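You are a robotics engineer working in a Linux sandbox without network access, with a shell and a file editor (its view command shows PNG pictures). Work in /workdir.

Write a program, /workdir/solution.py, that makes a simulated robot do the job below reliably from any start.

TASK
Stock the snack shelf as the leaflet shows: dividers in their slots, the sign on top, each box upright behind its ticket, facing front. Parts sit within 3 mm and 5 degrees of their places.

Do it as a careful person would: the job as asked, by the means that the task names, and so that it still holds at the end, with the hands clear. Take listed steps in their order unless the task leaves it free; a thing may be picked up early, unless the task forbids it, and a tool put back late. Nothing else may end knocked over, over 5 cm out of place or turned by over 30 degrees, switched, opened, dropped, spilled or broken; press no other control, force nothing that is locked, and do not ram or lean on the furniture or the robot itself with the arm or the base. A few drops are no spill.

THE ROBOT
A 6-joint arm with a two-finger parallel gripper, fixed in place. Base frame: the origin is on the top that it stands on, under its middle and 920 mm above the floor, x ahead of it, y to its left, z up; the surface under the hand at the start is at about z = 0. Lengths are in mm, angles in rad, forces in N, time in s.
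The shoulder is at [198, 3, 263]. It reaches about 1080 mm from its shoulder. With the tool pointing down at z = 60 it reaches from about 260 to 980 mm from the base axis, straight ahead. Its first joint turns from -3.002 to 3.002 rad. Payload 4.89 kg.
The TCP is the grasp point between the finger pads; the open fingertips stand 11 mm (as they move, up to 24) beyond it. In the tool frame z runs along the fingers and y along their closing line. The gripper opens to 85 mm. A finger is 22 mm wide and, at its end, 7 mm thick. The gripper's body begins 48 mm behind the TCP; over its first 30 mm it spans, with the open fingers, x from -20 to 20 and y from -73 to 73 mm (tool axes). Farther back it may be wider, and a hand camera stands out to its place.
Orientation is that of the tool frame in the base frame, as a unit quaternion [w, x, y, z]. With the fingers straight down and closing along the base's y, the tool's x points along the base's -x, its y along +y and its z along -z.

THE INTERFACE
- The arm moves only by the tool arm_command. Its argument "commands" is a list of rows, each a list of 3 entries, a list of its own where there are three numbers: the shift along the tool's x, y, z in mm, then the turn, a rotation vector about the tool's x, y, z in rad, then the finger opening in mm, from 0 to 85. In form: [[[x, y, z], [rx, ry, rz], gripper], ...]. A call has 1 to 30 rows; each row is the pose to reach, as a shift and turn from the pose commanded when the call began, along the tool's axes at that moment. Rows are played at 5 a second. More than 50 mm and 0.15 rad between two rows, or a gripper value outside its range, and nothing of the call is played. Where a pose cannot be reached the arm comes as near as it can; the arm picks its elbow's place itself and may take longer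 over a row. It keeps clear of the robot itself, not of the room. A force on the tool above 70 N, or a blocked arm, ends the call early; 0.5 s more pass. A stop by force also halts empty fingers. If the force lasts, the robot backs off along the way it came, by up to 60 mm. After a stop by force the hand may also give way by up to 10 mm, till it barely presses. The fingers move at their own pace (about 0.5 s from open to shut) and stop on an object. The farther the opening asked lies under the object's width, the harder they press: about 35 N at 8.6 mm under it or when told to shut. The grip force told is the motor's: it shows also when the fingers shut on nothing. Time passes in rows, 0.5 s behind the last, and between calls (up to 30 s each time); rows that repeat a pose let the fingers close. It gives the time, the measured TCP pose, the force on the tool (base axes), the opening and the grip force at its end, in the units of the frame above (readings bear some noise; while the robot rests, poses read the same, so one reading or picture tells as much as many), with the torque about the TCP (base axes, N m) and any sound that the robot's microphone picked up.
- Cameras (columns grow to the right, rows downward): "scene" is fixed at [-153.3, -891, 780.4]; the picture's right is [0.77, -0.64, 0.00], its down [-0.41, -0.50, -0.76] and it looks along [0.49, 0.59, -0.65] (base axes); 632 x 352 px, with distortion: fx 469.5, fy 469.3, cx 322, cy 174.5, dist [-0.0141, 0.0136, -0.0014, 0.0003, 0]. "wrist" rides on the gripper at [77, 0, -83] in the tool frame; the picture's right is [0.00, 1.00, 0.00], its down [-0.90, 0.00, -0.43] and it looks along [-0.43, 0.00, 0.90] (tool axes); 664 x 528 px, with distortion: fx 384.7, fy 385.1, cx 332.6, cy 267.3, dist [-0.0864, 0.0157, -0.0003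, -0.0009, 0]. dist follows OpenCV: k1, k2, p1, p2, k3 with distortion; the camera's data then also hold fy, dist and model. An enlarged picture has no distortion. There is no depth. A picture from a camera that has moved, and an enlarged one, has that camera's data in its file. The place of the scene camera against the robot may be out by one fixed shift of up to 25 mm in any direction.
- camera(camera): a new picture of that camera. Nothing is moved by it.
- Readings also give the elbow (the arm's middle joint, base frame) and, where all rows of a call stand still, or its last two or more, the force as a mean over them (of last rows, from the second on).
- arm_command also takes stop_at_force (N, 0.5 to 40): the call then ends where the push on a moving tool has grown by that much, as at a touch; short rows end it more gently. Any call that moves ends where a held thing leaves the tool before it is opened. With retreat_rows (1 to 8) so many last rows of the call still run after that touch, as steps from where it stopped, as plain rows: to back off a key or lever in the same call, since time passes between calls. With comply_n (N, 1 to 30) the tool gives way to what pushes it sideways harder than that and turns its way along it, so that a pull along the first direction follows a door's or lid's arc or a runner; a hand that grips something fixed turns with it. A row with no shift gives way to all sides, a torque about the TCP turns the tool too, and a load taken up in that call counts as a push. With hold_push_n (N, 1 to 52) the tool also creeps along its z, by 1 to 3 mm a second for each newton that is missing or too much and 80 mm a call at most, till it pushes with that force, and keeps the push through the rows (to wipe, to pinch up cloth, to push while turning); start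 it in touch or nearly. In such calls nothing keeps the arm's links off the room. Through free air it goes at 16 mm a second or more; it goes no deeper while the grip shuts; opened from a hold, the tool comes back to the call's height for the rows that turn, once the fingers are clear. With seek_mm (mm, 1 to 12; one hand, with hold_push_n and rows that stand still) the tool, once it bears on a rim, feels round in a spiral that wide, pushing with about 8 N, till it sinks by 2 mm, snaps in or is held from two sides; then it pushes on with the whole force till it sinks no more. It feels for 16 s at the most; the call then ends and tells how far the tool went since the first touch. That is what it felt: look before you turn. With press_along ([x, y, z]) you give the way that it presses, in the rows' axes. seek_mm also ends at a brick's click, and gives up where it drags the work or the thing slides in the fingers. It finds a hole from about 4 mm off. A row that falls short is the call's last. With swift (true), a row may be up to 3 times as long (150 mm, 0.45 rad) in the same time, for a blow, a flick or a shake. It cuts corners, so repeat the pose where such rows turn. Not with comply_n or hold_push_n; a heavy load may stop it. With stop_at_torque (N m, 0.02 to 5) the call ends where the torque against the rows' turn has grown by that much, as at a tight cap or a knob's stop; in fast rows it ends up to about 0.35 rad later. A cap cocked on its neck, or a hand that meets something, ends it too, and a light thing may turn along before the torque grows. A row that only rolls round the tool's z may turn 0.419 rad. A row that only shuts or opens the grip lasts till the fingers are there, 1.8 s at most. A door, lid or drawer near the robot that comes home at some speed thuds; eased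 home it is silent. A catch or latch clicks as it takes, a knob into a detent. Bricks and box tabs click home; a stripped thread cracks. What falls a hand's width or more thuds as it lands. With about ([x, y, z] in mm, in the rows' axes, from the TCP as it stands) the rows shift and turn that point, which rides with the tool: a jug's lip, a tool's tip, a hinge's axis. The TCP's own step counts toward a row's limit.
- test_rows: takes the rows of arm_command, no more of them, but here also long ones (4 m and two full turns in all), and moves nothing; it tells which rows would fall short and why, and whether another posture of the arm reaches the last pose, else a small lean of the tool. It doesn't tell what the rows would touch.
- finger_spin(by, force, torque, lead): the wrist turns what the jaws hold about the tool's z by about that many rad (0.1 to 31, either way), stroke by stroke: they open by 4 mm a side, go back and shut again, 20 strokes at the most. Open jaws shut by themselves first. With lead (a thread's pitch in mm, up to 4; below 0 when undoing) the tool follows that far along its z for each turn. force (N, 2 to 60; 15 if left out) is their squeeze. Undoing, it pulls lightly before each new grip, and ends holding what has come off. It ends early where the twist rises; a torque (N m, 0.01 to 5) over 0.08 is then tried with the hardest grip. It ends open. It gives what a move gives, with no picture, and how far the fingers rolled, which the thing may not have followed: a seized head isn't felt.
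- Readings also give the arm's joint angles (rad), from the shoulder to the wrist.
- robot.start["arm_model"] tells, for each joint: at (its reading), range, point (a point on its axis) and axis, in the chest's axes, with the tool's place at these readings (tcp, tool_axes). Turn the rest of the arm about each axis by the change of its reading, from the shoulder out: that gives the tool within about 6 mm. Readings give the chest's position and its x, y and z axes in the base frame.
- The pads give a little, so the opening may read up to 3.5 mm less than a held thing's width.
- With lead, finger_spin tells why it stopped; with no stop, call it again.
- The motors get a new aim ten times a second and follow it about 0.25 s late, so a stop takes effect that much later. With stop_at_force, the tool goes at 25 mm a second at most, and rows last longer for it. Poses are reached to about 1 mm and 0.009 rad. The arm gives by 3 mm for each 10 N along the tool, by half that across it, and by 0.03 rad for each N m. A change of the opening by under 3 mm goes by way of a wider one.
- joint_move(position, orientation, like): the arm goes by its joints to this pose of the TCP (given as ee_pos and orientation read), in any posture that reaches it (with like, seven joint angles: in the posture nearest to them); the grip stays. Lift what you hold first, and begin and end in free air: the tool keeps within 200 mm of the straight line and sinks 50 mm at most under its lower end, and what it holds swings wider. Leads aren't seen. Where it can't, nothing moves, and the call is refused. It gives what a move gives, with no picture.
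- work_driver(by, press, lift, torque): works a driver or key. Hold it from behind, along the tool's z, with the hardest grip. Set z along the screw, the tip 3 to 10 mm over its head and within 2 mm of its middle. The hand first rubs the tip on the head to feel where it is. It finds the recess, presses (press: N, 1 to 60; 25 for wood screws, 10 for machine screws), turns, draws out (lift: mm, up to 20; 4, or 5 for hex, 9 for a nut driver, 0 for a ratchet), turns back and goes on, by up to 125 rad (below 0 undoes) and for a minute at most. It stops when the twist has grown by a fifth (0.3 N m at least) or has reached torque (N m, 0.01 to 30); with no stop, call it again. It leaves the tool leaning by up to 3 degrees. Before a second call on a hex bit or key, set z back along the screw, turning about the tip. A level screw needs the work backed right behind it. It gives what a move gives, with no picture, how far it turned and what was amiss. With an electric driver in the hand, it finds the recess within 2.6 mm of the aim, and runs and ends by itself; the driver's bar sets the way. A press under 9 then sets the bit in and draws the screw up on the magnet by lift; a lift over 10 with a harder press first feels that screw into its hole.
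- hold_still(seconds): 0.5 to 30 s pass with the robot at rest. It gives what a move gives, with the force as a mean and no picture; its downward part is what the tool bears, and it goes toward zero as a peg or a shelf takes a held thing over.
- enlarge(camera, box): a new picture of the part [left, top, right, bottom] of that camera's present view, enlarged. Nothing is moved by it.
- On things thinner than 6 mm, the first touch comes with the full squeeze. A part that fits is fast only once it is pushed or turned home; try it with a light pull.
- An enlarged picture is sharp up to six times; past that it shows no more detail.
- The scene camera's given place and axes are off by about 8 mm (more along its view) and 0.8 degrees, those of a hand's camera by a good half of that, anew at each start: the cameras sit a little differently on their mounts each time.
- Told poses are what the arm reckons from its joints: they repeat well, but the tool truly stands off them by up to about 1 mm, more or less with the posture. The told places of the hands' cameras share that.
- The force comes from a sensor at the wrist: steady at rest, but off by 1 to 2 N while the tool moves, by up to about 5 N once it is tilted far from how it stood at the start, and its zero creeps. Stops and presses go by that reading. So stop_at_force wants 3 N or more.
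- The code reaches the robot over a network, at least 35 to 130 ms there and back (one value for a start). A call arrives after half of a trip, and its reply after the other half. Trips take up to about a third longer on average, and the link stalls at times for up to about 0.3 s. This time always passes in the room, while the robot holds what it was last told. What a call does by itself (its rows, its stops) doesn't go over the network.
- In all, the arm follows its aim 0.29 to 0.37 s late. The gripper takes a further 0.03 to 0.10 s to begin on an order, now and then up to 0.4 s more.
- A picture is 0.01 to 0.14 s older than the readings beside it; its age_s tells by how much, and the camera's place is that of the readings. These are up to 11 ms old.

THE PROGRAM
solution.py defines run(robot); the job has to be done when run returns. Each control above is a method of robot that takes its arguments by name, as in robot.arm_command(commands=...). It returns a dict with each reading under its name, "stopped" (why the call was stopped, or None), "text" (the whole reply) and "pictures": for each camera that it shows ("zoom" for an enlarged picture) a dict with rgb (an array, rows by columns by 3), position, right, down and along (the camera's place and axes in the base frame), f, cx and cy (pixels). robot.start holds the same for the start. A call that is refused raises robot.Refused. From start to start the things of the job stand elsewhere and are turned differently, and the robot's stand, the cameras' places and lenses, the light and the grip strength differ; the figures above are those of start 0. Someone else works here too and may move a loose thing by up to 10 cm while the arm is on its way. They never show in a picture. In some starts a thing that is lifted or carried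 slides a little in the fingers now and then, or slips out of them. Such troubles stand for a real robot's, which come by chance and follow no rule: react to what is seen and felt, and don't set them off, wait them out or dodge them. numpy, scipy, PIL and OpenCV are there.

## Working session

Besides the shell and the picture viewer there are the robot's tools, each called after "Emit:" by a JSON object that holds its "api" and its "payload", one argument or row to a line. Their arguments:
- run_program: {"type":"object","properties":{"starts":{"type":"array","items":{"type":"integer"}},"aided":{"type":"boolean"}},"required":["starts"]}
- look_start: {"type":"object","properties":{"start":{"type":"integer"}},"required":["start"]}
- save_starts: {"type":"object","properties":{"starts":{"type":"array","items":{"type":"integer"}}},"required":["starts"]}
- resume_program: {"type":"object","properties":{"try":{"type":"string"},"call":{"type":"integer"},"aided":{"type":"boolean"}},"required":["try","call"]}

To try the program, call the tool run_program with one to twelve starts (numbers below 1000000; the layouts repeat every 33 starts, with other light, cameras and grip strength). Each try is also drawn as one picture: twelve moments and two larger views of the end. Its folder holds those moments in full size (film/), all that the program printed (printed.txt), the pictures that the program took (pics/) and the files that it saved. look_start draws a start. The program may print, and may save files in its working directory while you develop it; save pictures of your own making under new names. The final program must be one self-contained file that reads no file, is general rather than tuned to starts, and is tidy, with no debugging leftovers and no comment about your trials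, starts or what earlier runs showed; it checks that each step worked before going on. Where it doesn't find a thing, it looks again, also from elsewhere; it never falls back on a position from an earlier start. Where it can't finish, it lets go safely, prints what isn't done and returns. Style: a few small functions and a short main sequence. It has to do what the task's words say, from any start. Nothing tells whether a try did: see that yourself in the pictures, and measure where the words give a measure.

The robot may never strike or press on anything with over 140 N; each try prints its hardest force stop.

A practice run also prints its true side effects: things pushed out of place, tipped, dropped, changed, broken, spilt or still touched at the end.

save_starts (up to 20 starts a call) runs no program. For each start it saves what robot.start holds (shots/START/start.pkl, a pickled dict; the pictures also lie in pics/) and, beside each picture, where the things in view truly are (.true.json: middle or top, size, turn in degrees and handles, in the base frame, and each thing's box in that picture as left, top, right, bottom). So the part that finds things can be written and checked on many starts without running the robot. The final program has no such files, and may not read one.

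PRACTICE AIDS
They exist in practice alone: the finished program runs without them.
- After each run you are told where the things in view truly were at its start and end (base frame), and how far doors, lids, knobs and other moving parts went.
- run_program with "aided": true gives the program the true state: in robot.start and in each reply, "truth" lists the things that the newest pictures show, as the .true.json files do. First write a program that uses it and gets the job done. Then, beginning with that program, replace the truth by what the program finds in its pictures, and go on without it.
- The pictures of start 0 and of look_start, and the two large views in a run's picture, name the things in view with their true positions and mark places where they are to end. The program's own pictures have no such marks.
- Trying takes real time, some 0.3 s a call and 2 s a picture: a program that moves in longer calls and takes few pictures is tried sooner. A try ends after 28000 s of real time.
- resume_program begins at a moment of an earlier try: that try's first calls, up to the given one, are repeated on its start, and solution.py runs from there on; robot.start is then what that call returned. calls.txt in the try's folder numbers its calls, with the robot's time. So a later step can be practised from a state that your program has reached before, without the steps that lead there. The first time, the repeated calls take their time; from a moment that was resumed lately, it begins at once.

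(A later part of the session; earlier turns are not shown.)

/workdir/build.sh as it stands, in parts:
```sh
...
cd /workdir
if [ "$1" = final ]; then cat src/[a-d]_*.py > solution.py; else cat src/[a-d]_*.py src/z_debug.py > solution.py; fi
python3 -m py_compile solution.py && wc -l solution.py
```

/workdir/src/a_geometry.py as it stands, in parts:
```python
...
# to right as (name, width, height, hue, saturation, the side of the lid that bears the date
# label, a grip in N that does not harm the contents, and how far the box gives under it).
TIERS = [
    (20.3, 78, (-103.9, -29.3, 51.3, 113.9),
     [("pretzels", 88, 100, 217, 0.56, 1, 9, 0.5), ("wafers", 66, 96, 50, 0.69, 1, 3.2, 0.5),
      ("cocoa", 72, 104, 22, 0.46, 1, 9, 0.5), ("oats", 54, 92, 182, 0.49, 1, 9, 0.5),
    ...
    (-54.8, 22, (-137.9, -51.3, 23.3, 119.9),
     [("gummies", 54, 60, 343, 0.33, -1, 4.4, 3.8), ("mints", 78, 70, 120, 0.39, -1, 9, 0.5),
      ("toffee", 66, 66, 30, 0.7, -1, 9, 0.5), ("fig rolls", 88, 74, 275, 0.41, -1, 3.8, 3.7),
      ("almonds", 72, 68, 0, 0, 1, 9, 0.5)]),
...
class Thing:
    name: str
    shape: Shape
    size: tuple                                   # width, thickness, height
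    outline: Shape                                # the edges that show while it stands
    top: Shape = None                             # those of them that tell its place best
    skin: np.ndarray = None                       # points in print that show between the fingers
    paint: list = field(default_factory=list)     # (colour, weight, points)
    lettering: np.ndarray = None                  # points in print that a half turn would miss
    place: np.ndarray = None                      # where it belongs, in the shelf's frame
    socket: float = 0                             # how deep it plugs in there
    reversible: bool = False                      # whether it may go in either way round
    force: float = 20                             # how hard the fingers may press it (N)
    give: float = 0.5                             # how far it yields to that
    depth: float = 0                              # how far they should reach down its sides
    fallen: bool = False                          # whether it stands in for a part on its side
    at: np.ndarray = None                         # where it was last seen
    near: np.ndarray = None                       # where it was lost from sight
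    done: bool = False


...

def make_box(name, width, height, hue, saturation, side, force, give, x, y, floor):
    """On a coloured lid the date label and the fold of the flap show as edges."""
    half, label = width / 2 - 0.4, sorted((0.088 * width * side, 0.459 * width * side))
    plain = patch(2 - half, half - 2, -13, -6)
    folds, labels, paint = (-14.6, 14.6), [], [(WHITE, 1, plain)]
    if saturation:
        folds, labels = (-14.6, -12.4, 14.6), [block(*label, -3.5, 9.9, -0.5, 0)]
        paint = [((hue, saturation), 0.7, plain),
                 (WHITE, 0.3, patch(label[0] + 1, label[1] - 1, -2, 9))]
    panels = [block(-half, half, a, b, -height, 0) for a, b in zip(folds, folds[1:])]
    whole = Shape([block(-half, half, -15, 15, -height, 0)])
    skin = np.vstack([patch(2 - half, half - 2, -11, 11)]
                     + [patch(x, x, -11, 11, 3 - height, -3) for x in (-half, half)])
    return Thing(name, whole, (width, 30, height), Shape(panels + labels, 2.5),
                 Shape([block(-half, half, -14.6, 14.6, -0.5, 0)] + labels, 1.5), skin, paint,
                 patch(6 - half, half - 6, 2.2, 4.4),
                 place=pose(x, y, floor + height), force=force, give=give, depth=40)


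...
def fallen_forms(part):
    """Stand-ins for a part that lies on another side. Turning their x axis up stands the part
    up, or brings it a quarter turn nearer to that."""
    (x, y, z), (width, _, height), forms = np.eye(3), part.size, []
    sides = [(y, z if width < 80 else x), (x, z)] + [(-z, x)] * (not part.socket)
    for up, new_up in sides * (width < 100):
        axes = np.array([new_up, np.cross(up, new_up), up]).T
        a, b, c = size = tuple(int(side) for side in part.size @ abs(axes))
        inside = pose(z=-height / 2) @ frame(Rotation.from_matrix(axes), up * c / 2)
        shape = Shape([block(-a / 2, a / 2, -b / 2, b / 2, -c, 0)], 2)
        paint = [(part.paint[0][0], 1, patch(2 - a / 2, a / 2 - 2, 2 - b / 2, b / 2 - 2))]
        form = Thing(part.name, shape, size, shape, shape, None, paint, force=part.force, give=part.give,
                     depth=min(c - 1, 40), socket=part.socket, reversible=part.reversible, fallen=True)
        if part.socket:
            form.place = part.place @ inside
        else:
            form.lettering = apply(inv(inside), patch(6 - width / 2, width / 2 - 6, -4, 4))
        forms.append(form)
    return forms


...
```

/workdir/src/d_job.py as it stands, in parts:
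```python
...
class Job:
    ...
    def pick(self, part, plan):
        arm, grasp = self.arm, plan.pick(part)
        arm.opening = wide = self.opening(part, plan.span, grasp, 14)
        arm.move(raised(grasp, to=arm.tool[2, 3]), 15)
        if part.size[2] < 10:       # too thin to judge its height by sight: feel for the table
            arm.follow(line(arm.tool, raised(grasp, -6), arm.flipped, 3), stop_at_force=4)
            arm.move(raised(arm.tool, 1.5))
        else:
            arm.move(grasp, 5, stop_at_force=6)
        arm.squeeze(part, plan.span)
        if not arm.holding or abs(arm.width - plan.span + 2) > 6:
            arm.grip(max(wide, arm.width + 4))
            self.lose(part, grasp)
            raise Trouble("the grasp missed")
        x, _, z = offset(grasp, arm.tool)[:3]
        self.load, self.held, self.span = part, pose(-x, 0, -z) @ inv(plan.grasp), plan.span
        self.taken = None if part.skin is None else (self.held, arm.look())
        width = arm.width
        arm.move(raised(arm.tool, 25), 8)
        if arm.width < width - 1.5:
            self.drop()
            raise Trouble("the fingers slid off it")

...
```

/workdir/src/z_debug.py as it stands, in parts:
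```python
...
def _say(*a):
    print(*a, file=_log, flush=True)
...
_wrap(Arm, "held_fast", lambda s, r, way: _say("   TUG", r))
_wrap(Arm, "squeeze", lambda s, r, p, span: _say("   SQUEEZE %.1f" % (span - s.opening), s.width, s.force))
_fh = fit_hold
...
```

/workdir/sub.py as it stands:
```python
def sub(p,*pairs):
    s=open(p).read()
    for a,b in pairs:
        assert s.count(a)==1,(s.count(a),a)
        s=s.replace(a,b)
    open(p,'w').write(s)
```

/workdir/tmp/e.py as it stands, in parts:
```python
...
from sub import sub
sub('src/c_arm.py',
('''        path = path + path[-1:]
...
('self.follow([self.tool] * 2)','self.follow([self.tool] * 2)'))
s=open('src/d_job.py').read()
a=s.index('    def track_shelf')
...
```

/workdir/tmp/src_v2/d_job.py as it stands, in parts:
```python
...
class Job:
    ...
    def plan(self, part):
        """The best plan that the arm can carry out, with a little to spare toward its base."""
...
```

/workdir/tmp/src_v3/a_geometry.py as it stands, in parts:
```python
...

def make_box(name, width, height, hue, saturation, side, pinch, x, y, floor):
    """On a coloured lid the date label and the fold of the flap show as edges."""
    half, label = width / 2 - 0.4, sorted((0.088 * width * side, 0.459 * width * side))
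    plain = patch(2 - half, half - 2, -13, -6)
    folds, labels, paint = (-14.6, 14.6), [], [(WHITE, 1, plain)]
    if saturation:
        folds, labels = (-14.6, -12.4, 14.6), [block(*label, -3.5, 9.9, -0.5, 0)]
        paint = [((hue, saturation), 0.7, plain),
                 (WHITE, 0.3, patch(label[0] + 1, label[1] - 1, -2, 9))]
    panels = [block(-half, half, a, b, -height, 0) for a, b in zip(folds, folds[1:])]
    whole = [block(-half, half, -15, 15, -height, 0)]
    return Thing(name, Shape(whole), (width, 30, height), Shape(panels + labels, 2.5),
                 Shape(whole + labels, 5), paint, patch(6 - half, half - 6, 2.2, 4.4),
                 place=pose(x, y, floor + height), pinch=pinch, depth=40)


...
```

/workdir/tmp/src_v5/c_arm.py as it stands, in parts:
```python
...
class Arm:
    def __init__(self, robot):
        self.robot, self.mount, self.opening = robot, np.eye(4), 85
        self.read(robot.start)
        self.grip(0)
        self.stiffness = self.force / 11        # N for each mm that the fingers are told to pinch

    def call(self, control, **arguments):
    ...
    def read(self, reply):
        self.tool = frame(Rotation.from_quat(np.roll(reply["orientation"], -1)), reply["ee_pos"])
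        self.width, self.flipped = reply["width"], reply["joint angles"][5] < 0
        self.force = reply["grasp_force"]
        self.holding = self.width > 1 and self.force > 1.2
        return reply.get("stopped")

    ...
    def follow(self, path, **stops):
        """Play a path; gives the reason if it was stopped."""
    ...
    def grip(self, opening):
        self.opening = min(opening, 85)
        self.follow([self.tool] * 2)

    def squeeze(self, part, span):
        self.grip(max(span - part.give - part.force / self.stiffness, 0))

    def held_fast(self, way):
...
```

```bash
cd /workdir; python3 - <<'E'
from sub import sub
import re
p='src/a_geometry.py';s=open(p).read()
s=s.replace(', 9, 0.5)',', 4.2)').replace('3.2, 0.5)','1.85)').replace('4.4, 3.8)','8)').replace('3.8, 3.7)','8)')
open(p,'w').write(s)
sub(p,
 ("# label, a grip in N that does not harm the contents, and how far the box gives under it).","# label, and how far the fingers pinch it: firmly enough, yet without crushing the contents)."),
 ("""    force: float = 20                             # how hard the fingers may press it (N)
    give: float = 0.5                             # how far it yields to that
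""","""    pinch: float = 7                              # how far under its size the fingers shut
"""),
 ("side, force, give, x, y, floor","side, pinch, x, y, floor"),
 ("force=force, give=give, depth=40","pinch=pinch, depth=40"),
 ("force=part.force, give=part.give,","pinch=part.pinch,"),
)
sub('src/c_arm.py',
 ("""        self.grip(0)
        self.stiffness = self.force / 11        # N for each mm that the fingers are told to pinch
""",""),
 ("""        self.opening = min(opening, 85)
        self.follow([self.tool] * 2)

    def squeeze(self, part, span):
        self.grip(max(span - part.give - part.force / self.stiffness, 0))
""","""        self.opening = np.clip(opening, 0, 85)
        return self.follow([self.tool] * 2)

    def squeeze(self, opening):
        \"\"\"Close on a part; if it gives way under the fingers, take hold anew, a little tighter.\"\"\"
        if self.grip(opening):
            self.grip(opening + 14)
            self.grip(opening - 1.4)
"""))
sub('src/d_job.py',("arm.squeeze(part, plan.span)","arm.squeeze(plan.span - part.pinch)"),
 ("abs(arm.width - plan.span + 2) > 6","abs(arm.width - plan.span + 3) > 7"))
sub('src/z_debug.py',('lambda s, r, p, span: _say("   SQUEEZE %.1f" % (span - s.opening)','lambda s, r, o: _say("   SQUEEZE %.1f" % s.opening'))
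E
grep -A9 "^TIERS" src/a_geometry.py; ./build.sh; python3 rep.py 031 | cut -c1-700 | grep -v "^   boxes"; python3 t37.py 031 | tail -12
```

```text
TIERS = [
    (20.3, 78, (-103.9, -29.3, 51.3, 113.9),
     [("pretzels", 88, 100, 217, 0.56, 1, 4.2), ("wafers", 66, 96, 50, 0.69, 1, 1.85),
      ("cocoa", 72, 104, 22, 0.46, 1, 4.2), ("oats", 54, 92, 182, 0.49, 1, 4.2),
      ("cheese bites", 78, 100, 3, 0.6, -1, 4.2)]),
    (-54.8, 22, (-137.9, -51.3, 23.3, 119.9),
     [("gummies", 54, 60, 343, 0.33, -1, 8), ("mints", 78, 70, 120, 0.39, -1, 4.2),
      ("toffee", 66, 66, 30, 0.7, -1, 4.2), ("fig rolls", 88, 74, 275, 0.41, -1, 8),
      ("almonds", 72, 68, 0, 0, 1, 4.2)]),
]
1352 solution.py
031_start31 | fd1 v30 SEEK[-2.4, 0.8, -27.8] | fd4 v42 SEEK[1.5, -0.5, -25.9] | sign flip ver[-0.7  3.1  0. ] | gummie v75 LEFT !!it left the fingers | gummie v79 T16 found(54,30,60)(319.7205.482.9|-90.7) | ['END real 1567 cpu 85'] 
   unseen ['front divider 1', 'sign', 'oats', 'cheese bites'] off: []
031_start32 | fd3 v38 SEEK[1.6, 1.0, -11.9] tugF SEEK[0.9, -1.8, -13.9] miss(3,-1,-1 p-0) | fd4 v42 SEEK[-0.1, -1.0, -13.8] | fig ro v90 sight[-2. -2. -2.] LEFT !!the grasp missed | fig ro flip found(88,30,74)(368.8-369.479.5|-94.7) !!the grasp missed | fig ro v109 found(88,30,74)(371.2-369.579.5|-93.7) !!the grasp missed | fig ro v122 found(88,30,74)(373.7-369.279.5|-93.7) !!the grasp missed | ['END real 1747 cpu 104'] 
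   unseen ['back divider 4', 'sign', 'cheese bites'] off: [('fig rolls', [274.8, 77.1, -18.0], -1, 0)]
031_start35 | bd3 v22 sight[ 5. -0.  0.] SEEK[-4.6, 0.4, -25.9] miss(-5,0,-0 p0) | fd1 v30 sight[ 6.  1. -1.] SEEK[-8.0, 1.1, -9.6] tugF SEEK[-1.4, -0.6, -6.2] tugF SEEK[0.0, -1.7, -1.9] tugF miss(-11,1,9 p-5) SEEK[-5.4, 0.2, -12.4] miss(-6,0,-0 p-6) ver[-3.8 -0.4 -0.8] | fd3 v39 SEEK[2.1, 0.5, -25.8] miss(2,1,-1 p-0) | fd4 v43 SEEK[2.0, -0.4, -0.1] tugT miss(2,-0,6 p0) | sign flip ver[-1.   3.1  0. ] | pretze v51 sight[-0. -4.  2.] !!stopped in row 12: the force on the tool changed b | wafers v57 LEFT !!stopped in row 8: the held thing left the tool; th | wafers v59 found(66,30,96)(375.3486.4100.6|-33.4) | cocoa v76 sight[ 4. -2.  0.] | cheese v87 sight[ 4. -1. -2.] | mints T2 flip sight[ 3
   unseen ['front divider 1', 'sign', 'oats', 'cheese bites'] off: []
031_start48 | sign flip SEEK[0.1, 2.5, -26.0] miss(-2,1,-0 p-0) ver[ 0.9 -3.1 -0. ] | wafers v55 LEFT !!the grasp missed | wafers v56 found(66,30,96)(383.1389.4101.3|-92.1) !!the grasp missed | cheese v79 sight[-1. -2. -3.] | wafers v84 found(66,30,96)(383.5389.4100.3|-90.2) !!the grasp missed | wafers v97 found(66,30,96)(382.8389.3101.2|-92.1) !!the grasp missed | gummie flip sight[-2. -2. -4.] !!stopped in row 17: the force on the tool changed b | gummie v111 !!stopped in row 16: the force on the tool changed b | gummie v132 !!stopped in row 17: the force on the tool changed b | gummie v133 !!stopped in row 16: the force on the tool changed b | ['END real 1640 cpu 104'] 
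   unseen ['back divider 3', 'sign', 'oats', 'cheese bites'] off: [('wafers', [-352.3, -4.9, -74.0], 1, 0), ('gummies', [-241.4, 4.5, -18.0], 169, 0)]
031_start51 | bd2 v18 SEEK[-2.6, 0.0, 0.3] tugT miss(-2,0,20 p-1) | fd1 flip SEEK[1.7, -0.2, 0.1] miss(3,-1,-0 p0) | fd2 v34 ver[-2.4  0.6 -0.6] | fd4 v42 SEEK[1.8, 0.9, -11.9] tugF SEEK[0.7, -2.0, -13.9] miss(2,-0,-1 p-0) | gummie flip hold(0,-7,1 m78) hold(1,-6,0 m86) | ['END real 1513 cpu 77'] 
   unseen ['back divider 4', 'sign', 'oats', 'cheese bites'] off: [('fig rolls', [-2.5, 0.4, 0.0], 1, 0)]
031_start53 | bd1 v14 SEEK[1.9, -0.7, -0.4] miss(2,-1,3 p1) | fd3 v38 sight[ 2. -2. -2.] SEEK[1.5, 0.6, -25.9] | sign flip SEEK[0.4, 1.0, -0.1] | cocoa v60 sight[ 3. -4. -1.] | cheese v70 sight[ 1. -2. -4.] hold(0,-6,0 m151) hold(0,-6,0 m153) | gummie flip LEFT !!the grasp missed | gummie flip found(54,30,60)(311.5425.565.3|-96.6) flip !!the grasp missed | gummie flip found(54,30,60)(314.1425.264.9|-97.2) flip !!the grasp missed | gummie flip found(54,30,60)(316.0425.265.4|-93.8) flip !!the grasp missed | ['END real 1785 cpu 98'] 
   unseen ['front divider 1', 'sign', 'oats', 'cheese bites'] off: [('gummies', [-289.9, 36.8, -18.0], -8, 0)]
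031_start55 | bd1 v14 SEEK[-0.7, -2.0, 0.0] tugT miss(-2,-0,7 p-1) | fd4 v42 SEEK[1.5, 2.0, -25.9] miss(3,-0,0 p0) | sign flip SEEK[0.2, 1.3, 0.3] miss(-1,2,0 p-0) ver[-0. -3.  0.] | pretze T17 hold(-1,-6,-2 m129) hold(-1,-6,-2 m134) | wafers T9 flip | almond v95 hold(-2,-6,-2 m93) hold(-2,-6,-3 m73) ver[ 4.2 -0.9 -0.1] notin | ['END real 1569 cpu 77'] 
   unseen ['back divider 3', 'sign', 'oats', 'cheese bites'] off: []
031_start56 | bd4 v26 sight[ 1. -3. -1.] SEEK[0.0, -1.8, -13.9] | fd1 v30 sight[ 1. -4.  0.] | fd2 v34 SEEK[-2.2, 0.0, 0.3] tugF SEEK[0.9, -2.2, -14.1] | fd3 flip shelf[ 1.7 -0.8]0.85 SEEK[1.7, 0.4, 0.1] tugT miss(2,1,6 p1) | fd4 v42 miss(1,0,4 p0) | sign flip ver[ 0.  -2.8 -0. ] | oats v65 sight[-2.  4. -1.] | cheese v70 sight[-3. -1. -3.] | gummie flip shelf[ 2.2 -0.4]0.80 | toffee v85 hold(-2,2,2 m106) miss(-2,0,2 p2) | fig ro v90 sight[-3. -2. -3.] LEFT !!the grasp missed | fig ro flip found(88,30,74)(344.5-305.577.5|-92.1) !!the grasp missed | almond v104 sight[-3. -2. -0.] shelf[-1.3  1.3]0.82 | fig ro v109 found(88,30,74)(347.7-305.577.2|-91.6) !!the grasp missed | fig ro v122 found(8
   unseen ['back divider 3', 'sign', 'cheese bites'] off: []
art55 pre -1.2/-0.5/-0.7 waf -0.3/-0.4/-0.5 coc -0.6/-0.1/-1.3 gum -1.5/-0.4/-0.9 min -2.0/-0.8/-0.8 tof -0.9/-0.9/-0.8 fig -1.5/-0.8/-1.0 alm -0.6/-0.9/-0.9
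art56 pre 0.1/0.5/-0.0 waf 0.3/-0.7/0.8 coc 0.5/1.2/-0.1 oat -0.1/0.1/0.3 gum -0.4/0.1/0.1 min 0.9/1.1/-0.5 tof 1.1/1.0/-0.6 alm 1.1/0.6/0.7 fig 0.2/-1.2/0.7
true y, seen y, shelf belief err, believed foot y, held truth-belief y, tilt, true x, foot z
pre 8 [-0.18  0.1  -0.05  0.1  -0.03  0.   -0.52  0.21] [0.85 0.55 0.64 0.89]
waf 7 [ 0.33  0.22 -0.09 -1.14  0.25  9.    0.34  2.52] [0.52 0.72 0.48 0.86]
coc 8 [ 0.36  0.73 -0.19 -0.81 -0.01  9.   -0.84  2.33] [0.72 0.49 0.76 0.75]
gum 6 [-0.62 -0.58 -0.15 -0.44 -0.02  6.67  0.5   1.64] [0.91 0.82 0.55 0.61]
min 8 [ 0.32  0.44 -0.07 -0.66  0.17  7.12 -0.48  2.02] [1.12 0.62 0.75 0.73]
tof 8 [-0.24  0.   -0.28 -0.86  0.05  6.75 -0.51  2.2 ] [0.77 0.69 0.56 0.69]
fig 7 [-0.08 -0.03 -0.05 -0.83 -0.1   6.71 -0.49  1.62] [0.62 0.64 0.67 1.15]
alm 8 [-0.41 -0.34 -0.13 -0.93  0.02  6.75 -0.25  1.96] [0.93 0.8  0.65 0.56]
oat 2 [ 0.47  0.84 -0.15 -1.25  0.62  9.   -1.26  2.04] [0.58 0.77 0.45 0.86]
```

```bash
cd /workdir; ls; wc -l src/*; cat src/a_geometry.py
```

```text
__pycache__
build.sh
data.py
dev.py
fitshelf.py
g2.py
g3.py
geo.py
grips.py
kin.py
lg.sh
lib.py
log.txt
mk.py
mk2.py
mkprobe.py
moved.py
pics
probe.py
rep.py
runs
sheet.py
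shots
sim.py
solution.py
src
start0
sub.py
t1.py
t10.py
t11.py
t12.py
t13.py
t14.py
t15.py
t16.py
t17.py
t18.py
t19.py
t2.py
t20.py
t21.py
t22.py
t23.py
t24.py
t25.py
t26.py
t27.py
t28.py
t3.py
t30.py
t31.py
t32.py
t33.py
t34.py
t35.py
t36.py
t37.py
t38.py
t39.py
t4.py
t40.py
t41.py
t42.py
t5.py
t6.py
t7.py
t8.py
t9.py
tmp
vis.py
  258 src/a_geometry.py
  281 src/b_vision.py
  183 src/c_arm.py
  497 src/d_job.py
  133 src/z_debug.py
 1352 total
"""Stock the snack shelf as its leaflet shows: dividers, sign, back row, front row.

Things are found by fitting their edges to wrist-camera pictures. Poses are 4 x 4 matrices in
mm, angles are in degrees unless said otherwise. A part's own frame lies in the middle of its
top: x along its width, y to its back, z up. The shelf's lies in the middle of its underside.
"""
from contextlib import suppress
from dataclasses import dataclass, field, replace
from functools import cached_property, lru_cache
from heapq import heappop, heappush
from itertools import groupby, islice, product

import cv2
import numpy as np
from numpy.linalg import inv, norm
from scipy.optimize import least_squares
from scipy.spatial.transform import Rotation


# ---------------------------------------------------------------- geometry

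def frame(rotation, position):
    result = np.eye(4)
    result[:3, :3], result[:3, 3] = rotation.as_matrix(), position
    return result


def pose(x=0, y=0, z=0, yaw=0, pitch=0, roll=0):
    return frame(Rotation.from_euler("ZYX", [yaw, pitch, roll], degrees=True), (x, y, z))


def twist(six):
    """The pose for a shift and a rotation vector."""
    return frame(Rotation.from_rotvec(six[3:], degrees=True), six[:3])


def offset(a, b):
    """Shift and rotation vector from pose a to pose b, in a's axes."""
    step = inv(a) @ b
    return np.r_[step[:3, 3], Rotation.from_matrix(step[:3, :3]).as_rotvec(degrees=True)]


def apply(transform, points):
    return points @ transform[:3, :3].T + transform[:3, 3]


def heading(transform):
    """How far a pose is turned about the vertical, judged by its y axis."""
    return np.degrees(np.arctan2(-transform[0, 1], transform[1, 1]))


def bearing(transform):
    """The direction in which a pose lies from the robot."""
    return np.degrees(np.arctan2(transform[1, 3], transform[0, 3]))


def facing(transform):
    """The pose turned by a quarter, so that its x axis points away from the robot."""
    return transform @ pose(yaw=90 if transform[:2, 1] @ transform[:2, 3] > 0 else -90)


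def block(x0, x1, y0, y1, z0, z1):
    return x0, x1, [(y0, z0), (y1, z0), (y1, z1), (y0, z1)]


def patch(x0, x1, y0, y1, z0=0, z1=0):
    """Points spread over a rectangle."""
    axes = [np.linspace(a, b, 1 + int(abs(b - a) / 2)) for a, b in ((x0, x1), (y0, y1), (z0, z1))]
    return np.array(list(product(*axes)))


class Shape:
    """Convex prisms along x, each (x0, x1, counter-clockwise outline in y and z)."""

    def __init__(self, prisms, spacing=3.0):
        points, ways, planes, corners = [], [], [], []
        for x0, x1, outline in prisms:
            ends = [np.array([(x, y, z) for y, z in outline], float) for x in (x0, x1)]
            edges = {(*a, *b) for a, b in zip(*ends)}
            edges |= {(*end[i - 1], *end[i]) for end in ends for i in range(len(end))}
            for a, b in (np.reshape(edge, (2, 3)) for edge in sorted(edges)):
                if norm(b - a) > 1:
                    count = int(np.ceil(norm(b - a) / spacing))
                    points += list(a + np.outer((np.arange(count) + 0.5) / count, b - a))
                    ways += [(b - a) / norm(b - a)] * count
            faces = [(-1, 0, 0, x0), (1, 0, 0, -x1)]
            for a, b in zip(np.roll(ends[0], 1, 0), ends[0]):
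                out = np.cross(b - a, (1, 0, 0)) / norm(b - a)
                faces.append((*out, -out @ a))
            planes.append((faces + faces)[:7])
            corners.append(np.vstack(ends))
        self.points, self.ways = np.array(points), np.array(ways)
        self.planes, self.corners = np.array(planes), corners

    def faces(self, where):
        return self.planes @ inv(where)


def distance(points, faces):
    """A lower bound of each point's distance from the solids; below zero inside them."""
    return (faces[..., :3] @ points.T + faces[..., 3:]).max(1).min(0)


def hidden(points, eye, faces):
    """Which points a solid hides from the eye."""
    a = faces[..., :3] @ points.T + faces[..., 3:] + 0.15
    b = faces[..., :3] @ eye[:, None] + faces[..., 3:] + 0.15
    cut = a / (a - b + 1e-12)
    enters = np.where((a > 0) & (b < 0), cut, 0).max(1)
    leaves = np.where((a < 0) & (b > 0), cut, 1).min(1)
    return ((enters < leaves) & ~((a > 0) & (b > 0)).any(1)).any(0)


# ---------------------------------------------------------------- the things

TRAY_FLOOR = 4
WHITE = None
HALF_TURN = pose(yaw=180)
# Each tier of the shelf: the middle of its lane, its floor, its slots, and its boxes from left
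# to right as (name, width, height, hue, saturation, the side of the lid that bears the date
# label, and how far the fingers pinch it: firmly enough, yet without crushing the contents).
TIERS = [
    (20.3, 78, (-103.9, -29.3, 51.3, 113.9),
     [("pretzels", 88, 100, 217, 0.56, 1, 4.2), ("wafers", 66, 96, 50, 0.69, 1, 1.85),
      ("cocoa", 72, 104, 22, 0.46, 1, 4.2), ("oats", 54, 92, 182, 0.49, 1, 4.2),
      ("cheese bites", 78, 100, 3, 0.6, -1, 4.2)]),
    (-54.8, 22, (-137.9, -51.3, 23.3, 119.9),
     [("gummies", 54, 60, 343, 0.33, -1, 8), ("mints", 78, 70, 120, 0.39, -1, 4.2),
      ("toffee", 66, 66, 30, 0.7, -1, 4.2), ("fig rolls", 88, 74, 275, 0.41, -1, 8),
      ("almonds", 72, 68, 0, 0, 1, 4.2)]),
]
INNER_END, SLOT_DEPTH, SOCKET_Y, SOCKET_TOP, SOCKET_DEPTH = 198.2, 14, 69.4, 112, 26


@dataclass(eq=False)
class Thing:
    name: str
    shape: Shape
    size: tuple                                   # width, thickness, height
    outline: Shape                                # the edges that show while it stands
    top: Shape = None                             # those of them that tell its place best
    skin: np.ndarray = None                       # points in print that show between the fingers
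    paint: list = field(default_factory=list)     # (colour, weight, points)
    lettering: np.ndarray = None                  # points in print that a half turn would miss
    place: np.ndarray = None                      # where it belongs, in the shelf's frame
    socket: float = 0                             # how deep it plugs in there
    reversible: bool = False                      # whether it may go in either way round
    pinch: float = 7                              # how far under its size the fingers shut
    depth: float = 0                              # how far they should reach down its sides
    fallen: bool = False                          # whether it stands in for a part on its side
    at: np.ndarray = None                         # where it was last seen
    near: np.ndarray = None                       # where it was lost from sight
    done: bool = False


def make_shelf():
    end, wall = INNER_END, [(-76.3, 0), (76.3, 0), (76.3, 112), (-1.4, 112), (-76.3, 50)]
    prisms = [(-end - 5, -end, wall), (end, end + 5, wall)]
    for y, floor, slots, _ in TIERS:
        prisms += [block(-end, end, y - 21.8, y - 18, 0, floor + 12),
                   block(-end, end, y + 18, y + 21.8, 0, floor + 12),
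                   block(-end, end, y - 18, y + 18, 0, floor)]
        prisms += [block(x - 2.3, x + 2.3, y - 18, y + 18, floor - 0.5, floor) for x in slots]
    for x in (-70, 70):
        prisms += [block(x - a, x + a, SOCKET_Y - b, SOCKET_Y + b, low, SOCKET_TOP)
                   for a, b, low in ((9.8, 5.2, 0), (6.8, 2.3, SOCKET_TOP - 0.5))]
    shape = Shape(prisms, spacing=5)
    return Thing("shelf", shape, (406, 153, 0), shape)


def make_divider(name, x, y, floor):
    around = [patch(-15, 15, 6, 8), patch(-15, 15, -8, -6),
              patch(20, 28, -2, 2), patch(-28, -20, -2, 2)]
    paint = [(WHITE, 1, patch(-15, 15, -1, 1)), (WHITE, -1, np.vstack(around))]
    whole, upper = (Shape([block(-x, x, -2, 2, -z, 0)], 1.4) for x, z in ((17, 52), (16.5, 52 - SLOT_DEPTH)))
    return Thing(name, whole, (34, 4, 52), upper, upper, None, paint, socket=SLOT_DEPTH, depth=32,
                 place=pose(x, y, floor - SLOT_DEPTH + 52, yaw=90), reversible=True)


def make_sign():
    whole, upper = (Shape([block(-100, 100, -2, 2, -50, 0), block(-76, -64, -2, 2, -z, -50),
                           block(64, 76, -2, 2, -z, -50)], 2) for z in (145, 145 - SOCKET_DEPTH))
    paint = [(WHITE, 1, patch(-98, 98, -1, 1)),
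             (WHITE, -0.7, np.vstack([patch(-98, 98, 5, 7), patch(-98, 98, -7, -5)]))]
    return Thing("sign", whole, (200, 4, 145), upper, upper, None, paint, socket=SOCKET_DEPTH, depth=46,
                 place=pose(0, SOCKET_Y, SOCKET_TOP - SOCKET_DEPTH + 145))


def make_box(name, width, height, hue, saturation, side, pinch, x, y, floor):
    """On a coloured lid the date label and the fold of the flap show as edges."""
    half, label = width / 2 - 0.4, sorted((0.088 * width * side, 0.459 * width * side))
    plain = patch(2 - half, half - 2, -13, -6)
    folds, labels, paint = (-14.6, 14.6), [], [(WHITE, 1, plain)]
    if saturation:
        folds, labels = (-14.6, -12.4, 14.6), [block(*label, -3.5, 9.9, -0.5, 0)]
        paint = [((hue, saturation), 0.7, plain),
                 (WHITE, 0.3, patch(label[0] + 1, label[1] - 1, -2, 9))]
    panels = [block(-half, half, a, b, -height, 0) for a, b in zip(folds, folds[1:])]
    whole = Shape([block(-half, half, -15, 15, -height, 0)])
    skin = np.vstack([patch(2 - half, half - 2, -11, 11)]
                     + [patch(x, x, -11, 11, 3 - height, -3) for x in (-half, half)])
    return Thing(name, whole, (width, 30, height), Shape(panels + labels, 2.5),
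                 Shape([block(-half, half, -14.6, 14.6, -0.5, 0)] + labels, 1.5), skin, paint,
                 patch(6 - half, half - 6, 2.2, 4.4),
                 place=pose(x, y, floor + height), pinch=pinch, depth=40)


@lru_cache
def fallen_forms(part):
    """Stand-ins for a part that lies on another side. Turning their x axis up stands the part
    up, or brings it a quarter turn nearer to that."""
    (x, y, z), (width, _, height), forms = np.eye(3), part.size, []
    sides = [(y, z if width < 80 else x), (x, z)] + [(-z, x)] * (not part.socket)
    for up, new_up in sides * (width < 100):
        axes = np.array([new_up, np.cross(up, new_up), up]).T
        a, b, c = size = tuple(int(side) for side in part.size @ abs(axes))
        inside = pose(z=-height / 2) @ frame(Rotation.from_matrix(axes), up * c / 2)
        shape = Shape([block(-a / 2, a / 2, -b / 2, b / 2, -c, 0)], 2)
        paint = [(part.paint[0][0], 1, patch(2 - a / 2, a / 2 - 2, 2 - b / 2, b / 2 - 2))]
        form = Thing(part.name, shape, size, shape, shape, None, paint, pinch=part.pinch,
                     depth=min(c - 1, 40), socket=part.socket, reversible=part.reversible, fallen=True)
        if part.socket:
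            form.place = part.place @ inside
        else:
            form.lettering = apply(inv(inside), patch(6 - width / 2, width / 2 - 6, -4, 4))
        forms.append(form)
    return forms


def make_steps():
    """The parts of each of the leaflet's steps."""
    dividers, boxes = [], []
    for row, (y, floor, slots, snacks) in zip(("back", "front"), TIERS):
        dividers.append([make_divider(f"{row} divider {i + 1}", x, y, floor)
                         for i, x in enumerate(slots)])
        sides = np.array([-INNER_END - 2, *slots, INNER_END + 2])
        boxes.append([make_box(*snack, x, y, floor)
                      for snack, x in zip(snacks, (sides[:-1] + sides[1:]) / 2)])
    return dividers + [[make_sign()]] + boxes


def fingertip(opening):
    """How far the fingertips stand beyond the TCP."""
    return 24.4 - 13.4 * ((opening - 8) / 77) ** 2


@lru_cache
def hand_shape(opening):
    """Fingers, links and body, then the wrist and the camera, in the tool frame."""
    y, tip, knuckle = opening / 2, fingertip(opening), 62 + 0.13 * opening
    right = [(11, [(y, tip - 38), (y + 7.5, tip - 38), (y + 7.5, tip), (y, tip)]),
             (14, [(y, tip - 56), (y + 31, tip - 51), (y + 7.5, tip - 33), (y, tip - 33)]),
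             (20, [(8, -90), (knuckle, -90), (knuckle, -64), (y + 31, tip - 51), (y, tip - 51)])]
    prisms = [(-x, x, side) for x, outline in right
              for side in (outline, [(-a, b) for a, b in outline[::-1]])]
    prisms += [block(-20, 20, -38, 38, -78, -48), block(-40, 40, -40, 40, -200, -78),
               block(40, 100, -45, 45, -115, -75)]
    return Shape(prisms, spacing=6)
```

```bash
cd /workdir; cat src/c_arm.py
```

```text
# ---------------------------------------------------------------- the arm

DOWN = pose(pitch=180)      # fingers straight down, the camera toward -x
CRUISE = 118                # whatever crosses the table stays above this height
SAG = 22                    # room for a load to slide down in the fingers
CEILING = 372               # the TCP stays below this one


class Trouble(Exception):
    """A step did not work."""


def joints(tool, flipped):
    """The six joint angles (rad) for a tool pose, elbow up, with the wrist flipped or not."""
    wrist = tool[:3, 3] - 242.1 * tool[:3, 2] - (60, 0, 263)
    pan = np.arctan2(wrist[1], wrist[0]) - np.arcsin(134 / max(norm(wrist[:2]), 134))
    ahead, side = np.array([[np.cos(pan), np.sin(pan), 0], [-np.sin(pan), np.cos(pan), 0]])
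    sign = -1 if flipped else 1
    link = sign * np.cross(tool[:3, 2], side)
    link /= norm(link)
    out, up = (wrist - 100 * link) @ ahead, wrist[2] - 100 * link[2]
    elbow = np.arccos(np.clip((out ** 2 + up ** 2 - 425 ** 2 - 392 ** 2) / (2 * 425 * 392), -1, 1))
    lift = np.arctan2(out, up) - np.arctan2(392 * np.sin(elbow), 425 + 392 * np.cos(elbow))
    bend = lift + elbow + np.arctan2(sign * link[2], sign * link @ ahead) - np.pi * flipped
    return np.array([pan, lift, elbow, bend, sign * np.arccos(tool[:3, 2] @ side),
                     np.arctan2(link @ tool[:3, 1], -link @ tool[:3, 0])])


def reachable(tool, flipped, spare=0.0):
    """Whether the joints allow a pose, with so many rad to spare."""
    _, _, elbow, bend, _, roll = joints(tool, flipped)
    off_axis = norm(tool[:2, 3] - 242.1 * tool[:2, 2] - (60, 0))
    return (0.2 < elbow < 2.79 - spare and bend > spare - 1.14 and abs(roll) < 3.03 - 3 * spare
            and off_axis > 145)


def arm_room(tool, flipped):
    """How far the hand keeps from the middle of the upper arm."""
    pan, lift = np.degrees(joints(tool, flipped)[:2])
    upper_arm = pose(60, 0, 263, yaw=pan, pitch=lift) @ pose(y=137)
    points = apply(inv(upper_arm) @ tool, hand_shape(85).points)
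    return norm(np.minimum(points, (np.inf, np.inf, 0)), axis=1).min()


def raised(tool, by=0, to=-np.inf):
    return pose(z=max(by, to - tool[2, 3])) @ tool


def highest(tool, z, flipped):
    """The tool raised as near to the height z as the joints allow."""
    lifted = (raised(tool, to=height) for height in np.arange(z, tool[2, 3], -10))
    return next((up for up in lifted if reachable(up, flipped, 0.01)), tool)


def line(a, b, flipped, step=42):
    """Poses from a to b, on an arc round the base, turning the way that the wrist allows."""
    change = np.degrees(joints(b, flipped) - joints(a, flipped))
    swing, turn = bearing(b) - bearing(a), heading(b) - heading(a)
    turn += 360 * round((change[0] - change[5] - turn) / 360)
    tilt = offset(a, pose(yaw=-turn) @ b)[3:]
    shift = (pose(yaw=-swing) @ b - a)[:3, 3]
    length = np.hypot(norm(shift), np.radians(swing) * max(norm(a[:2, 3]), norm(b[:2, 3])))
    count = 1 + int(max(length, 6 * (abs(turn) + norm(tilt))) / step)
    path = []
    for t in np.arange(1, count + 1) / count:
        path.append(pose(yaw=t * turn) @ a @ twist([0, 0, 0, *t * tilt]))
        path[-1][:3, 3] = apply(pose(yaw=t * swing), a[:3, 3] + t * shift)
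    return path


def through(stations, flipped, step=42):
    return [tool for a, b in zip(stations, stations[1:]) if not np.allclose(a, b)
            for tool in line(a, b, flipped, step)]


def gap(shape, where, things):
    """How near a shape at that pose comes to the things."""
    points, faces, least = apply(where, shape.points), shape.faces(where), 99
    for thing in things:
        if norm(thing.at[:2, 3] - where[:2, 3]) < thing.size[0] / 2 + 150:
            least = min(least, distance(points, thing.shape.faces(thing.at)).min(),
                        distance(apply(thing.at, thing.shape.points), faces).min())
    return least


class Arm:
    def __init__(self, robot):
        self.robot, self.mount, self.opening = robot, np.eye(4), 85
        self.read(robot.start)

    def call(self, control, **arguments):
        try:
            return getattr(self.robot, control)(**arguments)
        except self.robot.Refused as refusal:
            raise Trouble(f"{control} was refused: {refusal}") from refusal

    def read(self, reply):
        self.tool = frame(Rotation.from_quat(np.roll(reply["orientation"], -1)), reply["ee_pos"])
        self.width, self.flipped = reply["width"], reply["joint angles"][5] < 0
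        self.force = reply["grasp_force"]
        self.holding = self.width > 1 and self.force > 1.2
        return reply.get("stopped")

    def rows(self, path):
        rows, turn = [], np.zeros(3)
        for step in (offset(self.tool, tool) for tool in path):
            long_way = step[3:] * (1 - 360 / (norm(step[3:]) + 1e-9))
            turn = min(step[3:], long_way, key=lambda one: norm(one - turn))
            rows.append([step[:3].tolist(), np.radians(turn).tolist(), float(self.opening)])
        return rows

    def allows(self, *paths):
        """Ask the robot whether it can follow paths, one after the other, without meeting itself."""
        sparse = [tool for path in paths
                  for tool in path[::-1][::1 + len(path) // (30 // len(paths))][::-1]]
        rows = [row for row in self.rows(sparse) if norm(row[1]) < 5.9]     # a full turn has no axis
        return "every row" in self.call("test_rows", commands=rows)["text"]

    def follow(self, path, **stops):
        """Play a path; gives the reason if it was stopped."""
        for first in range(0, len(path), 24):
            piece = path[first:first + 24]
            rows = self.rows(piece + piece[-1:])
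            stopped = self.read(self.call("arm_command", commands=rows, **stops))
            if stopped or norm(offset(piece[-1], self.tool)) > 6:
                return stopped or "the arm fell short"
        return None

    def play(self, path, **stops):
        stopped = self.follow(path, **stops)
        if stopped:
            raise Trouble(stopped)

    def move(self, goal, step=42, **stops):
        self.play(line(self.tool, goal, self.flipped, step), **stops)

    def descend(self, goal, above, step, force):
        """Go over a goal, then down to so far above it; tells whether a touch came first."""
        stations = [self.tool, raised(goal, to=self.tool[2, 3]), raised(goal, above)]
        return bool(self.follow(through(stations, self.flipped, step), stop_at_force=force))

    def grip(self, opening):
        self.opening = np.clip(opening, 0, 85)
        return self.follow([self.tool] * 2)

    def squeeze(self, opening):
        """Close on a part; if it gives way under the fingers, take hold anew, a little tighter."""
        if self.grip(opening):
            self.grip(opening + 14)
            self.grip(opening - 1.4)

    def held_fast(self, way):
        """Whether the load resists a small move sideways, as it does in a socket."""
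        start = raised(self.tool, 1.5)
        self.move(start)
        stopped = self.follow(line(start, pose(*5 * way) @ start, self.flipped, 0.7), stop_at_force=4)
        self.move(start)
        return bool(stopped) and self.holding

    def feel_in(self):
        """Press down and feel round for the opening that the held part has missed."""
        self.read(self.call("arm_command", commands=self.rows([self.tool] * 10), hold_push_n=8,
                            seek_mm=4, press_along=(-self.tool[2, :3]).tolist()))

    def flip_wrist(self):
        angles = np.insert(joints(self.tool, not self.flipped), 2, 0)
        quaternion = np.roll(Rotation.from_matrix(self.tool[:3, :3]).as_quat(), 1)
        self.read(self.call("joint_move", position=self.tool[:3, 3].tolist(),
                            orientation=quaternion.tolist(), like=angles.tolist()))

    def look(self, at=None):
        """A view from where the hand is; enlarged round a point, if one is given."""
        picture = self.call("camera", camera="wrist")["pictures"]["wrist"]
        view = View(picture, self.tool, self.width, self.mount)
        if at is not None:
            size = np.array(picture["rgb"].shape[1::-1])
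            corner = np.clip(view.project(at[None])[0] - MARGIN - size / 6, 0, size * 2 / 3)
            box = np.r_[corner, corner + size / 3].astype(int).tolist()
            picture = self.call("enlarge", camera="wrist", box=box)["pictures"]["zoom"]
            view = View(picture, self.tool, self.width, self.mount)
        return view
```

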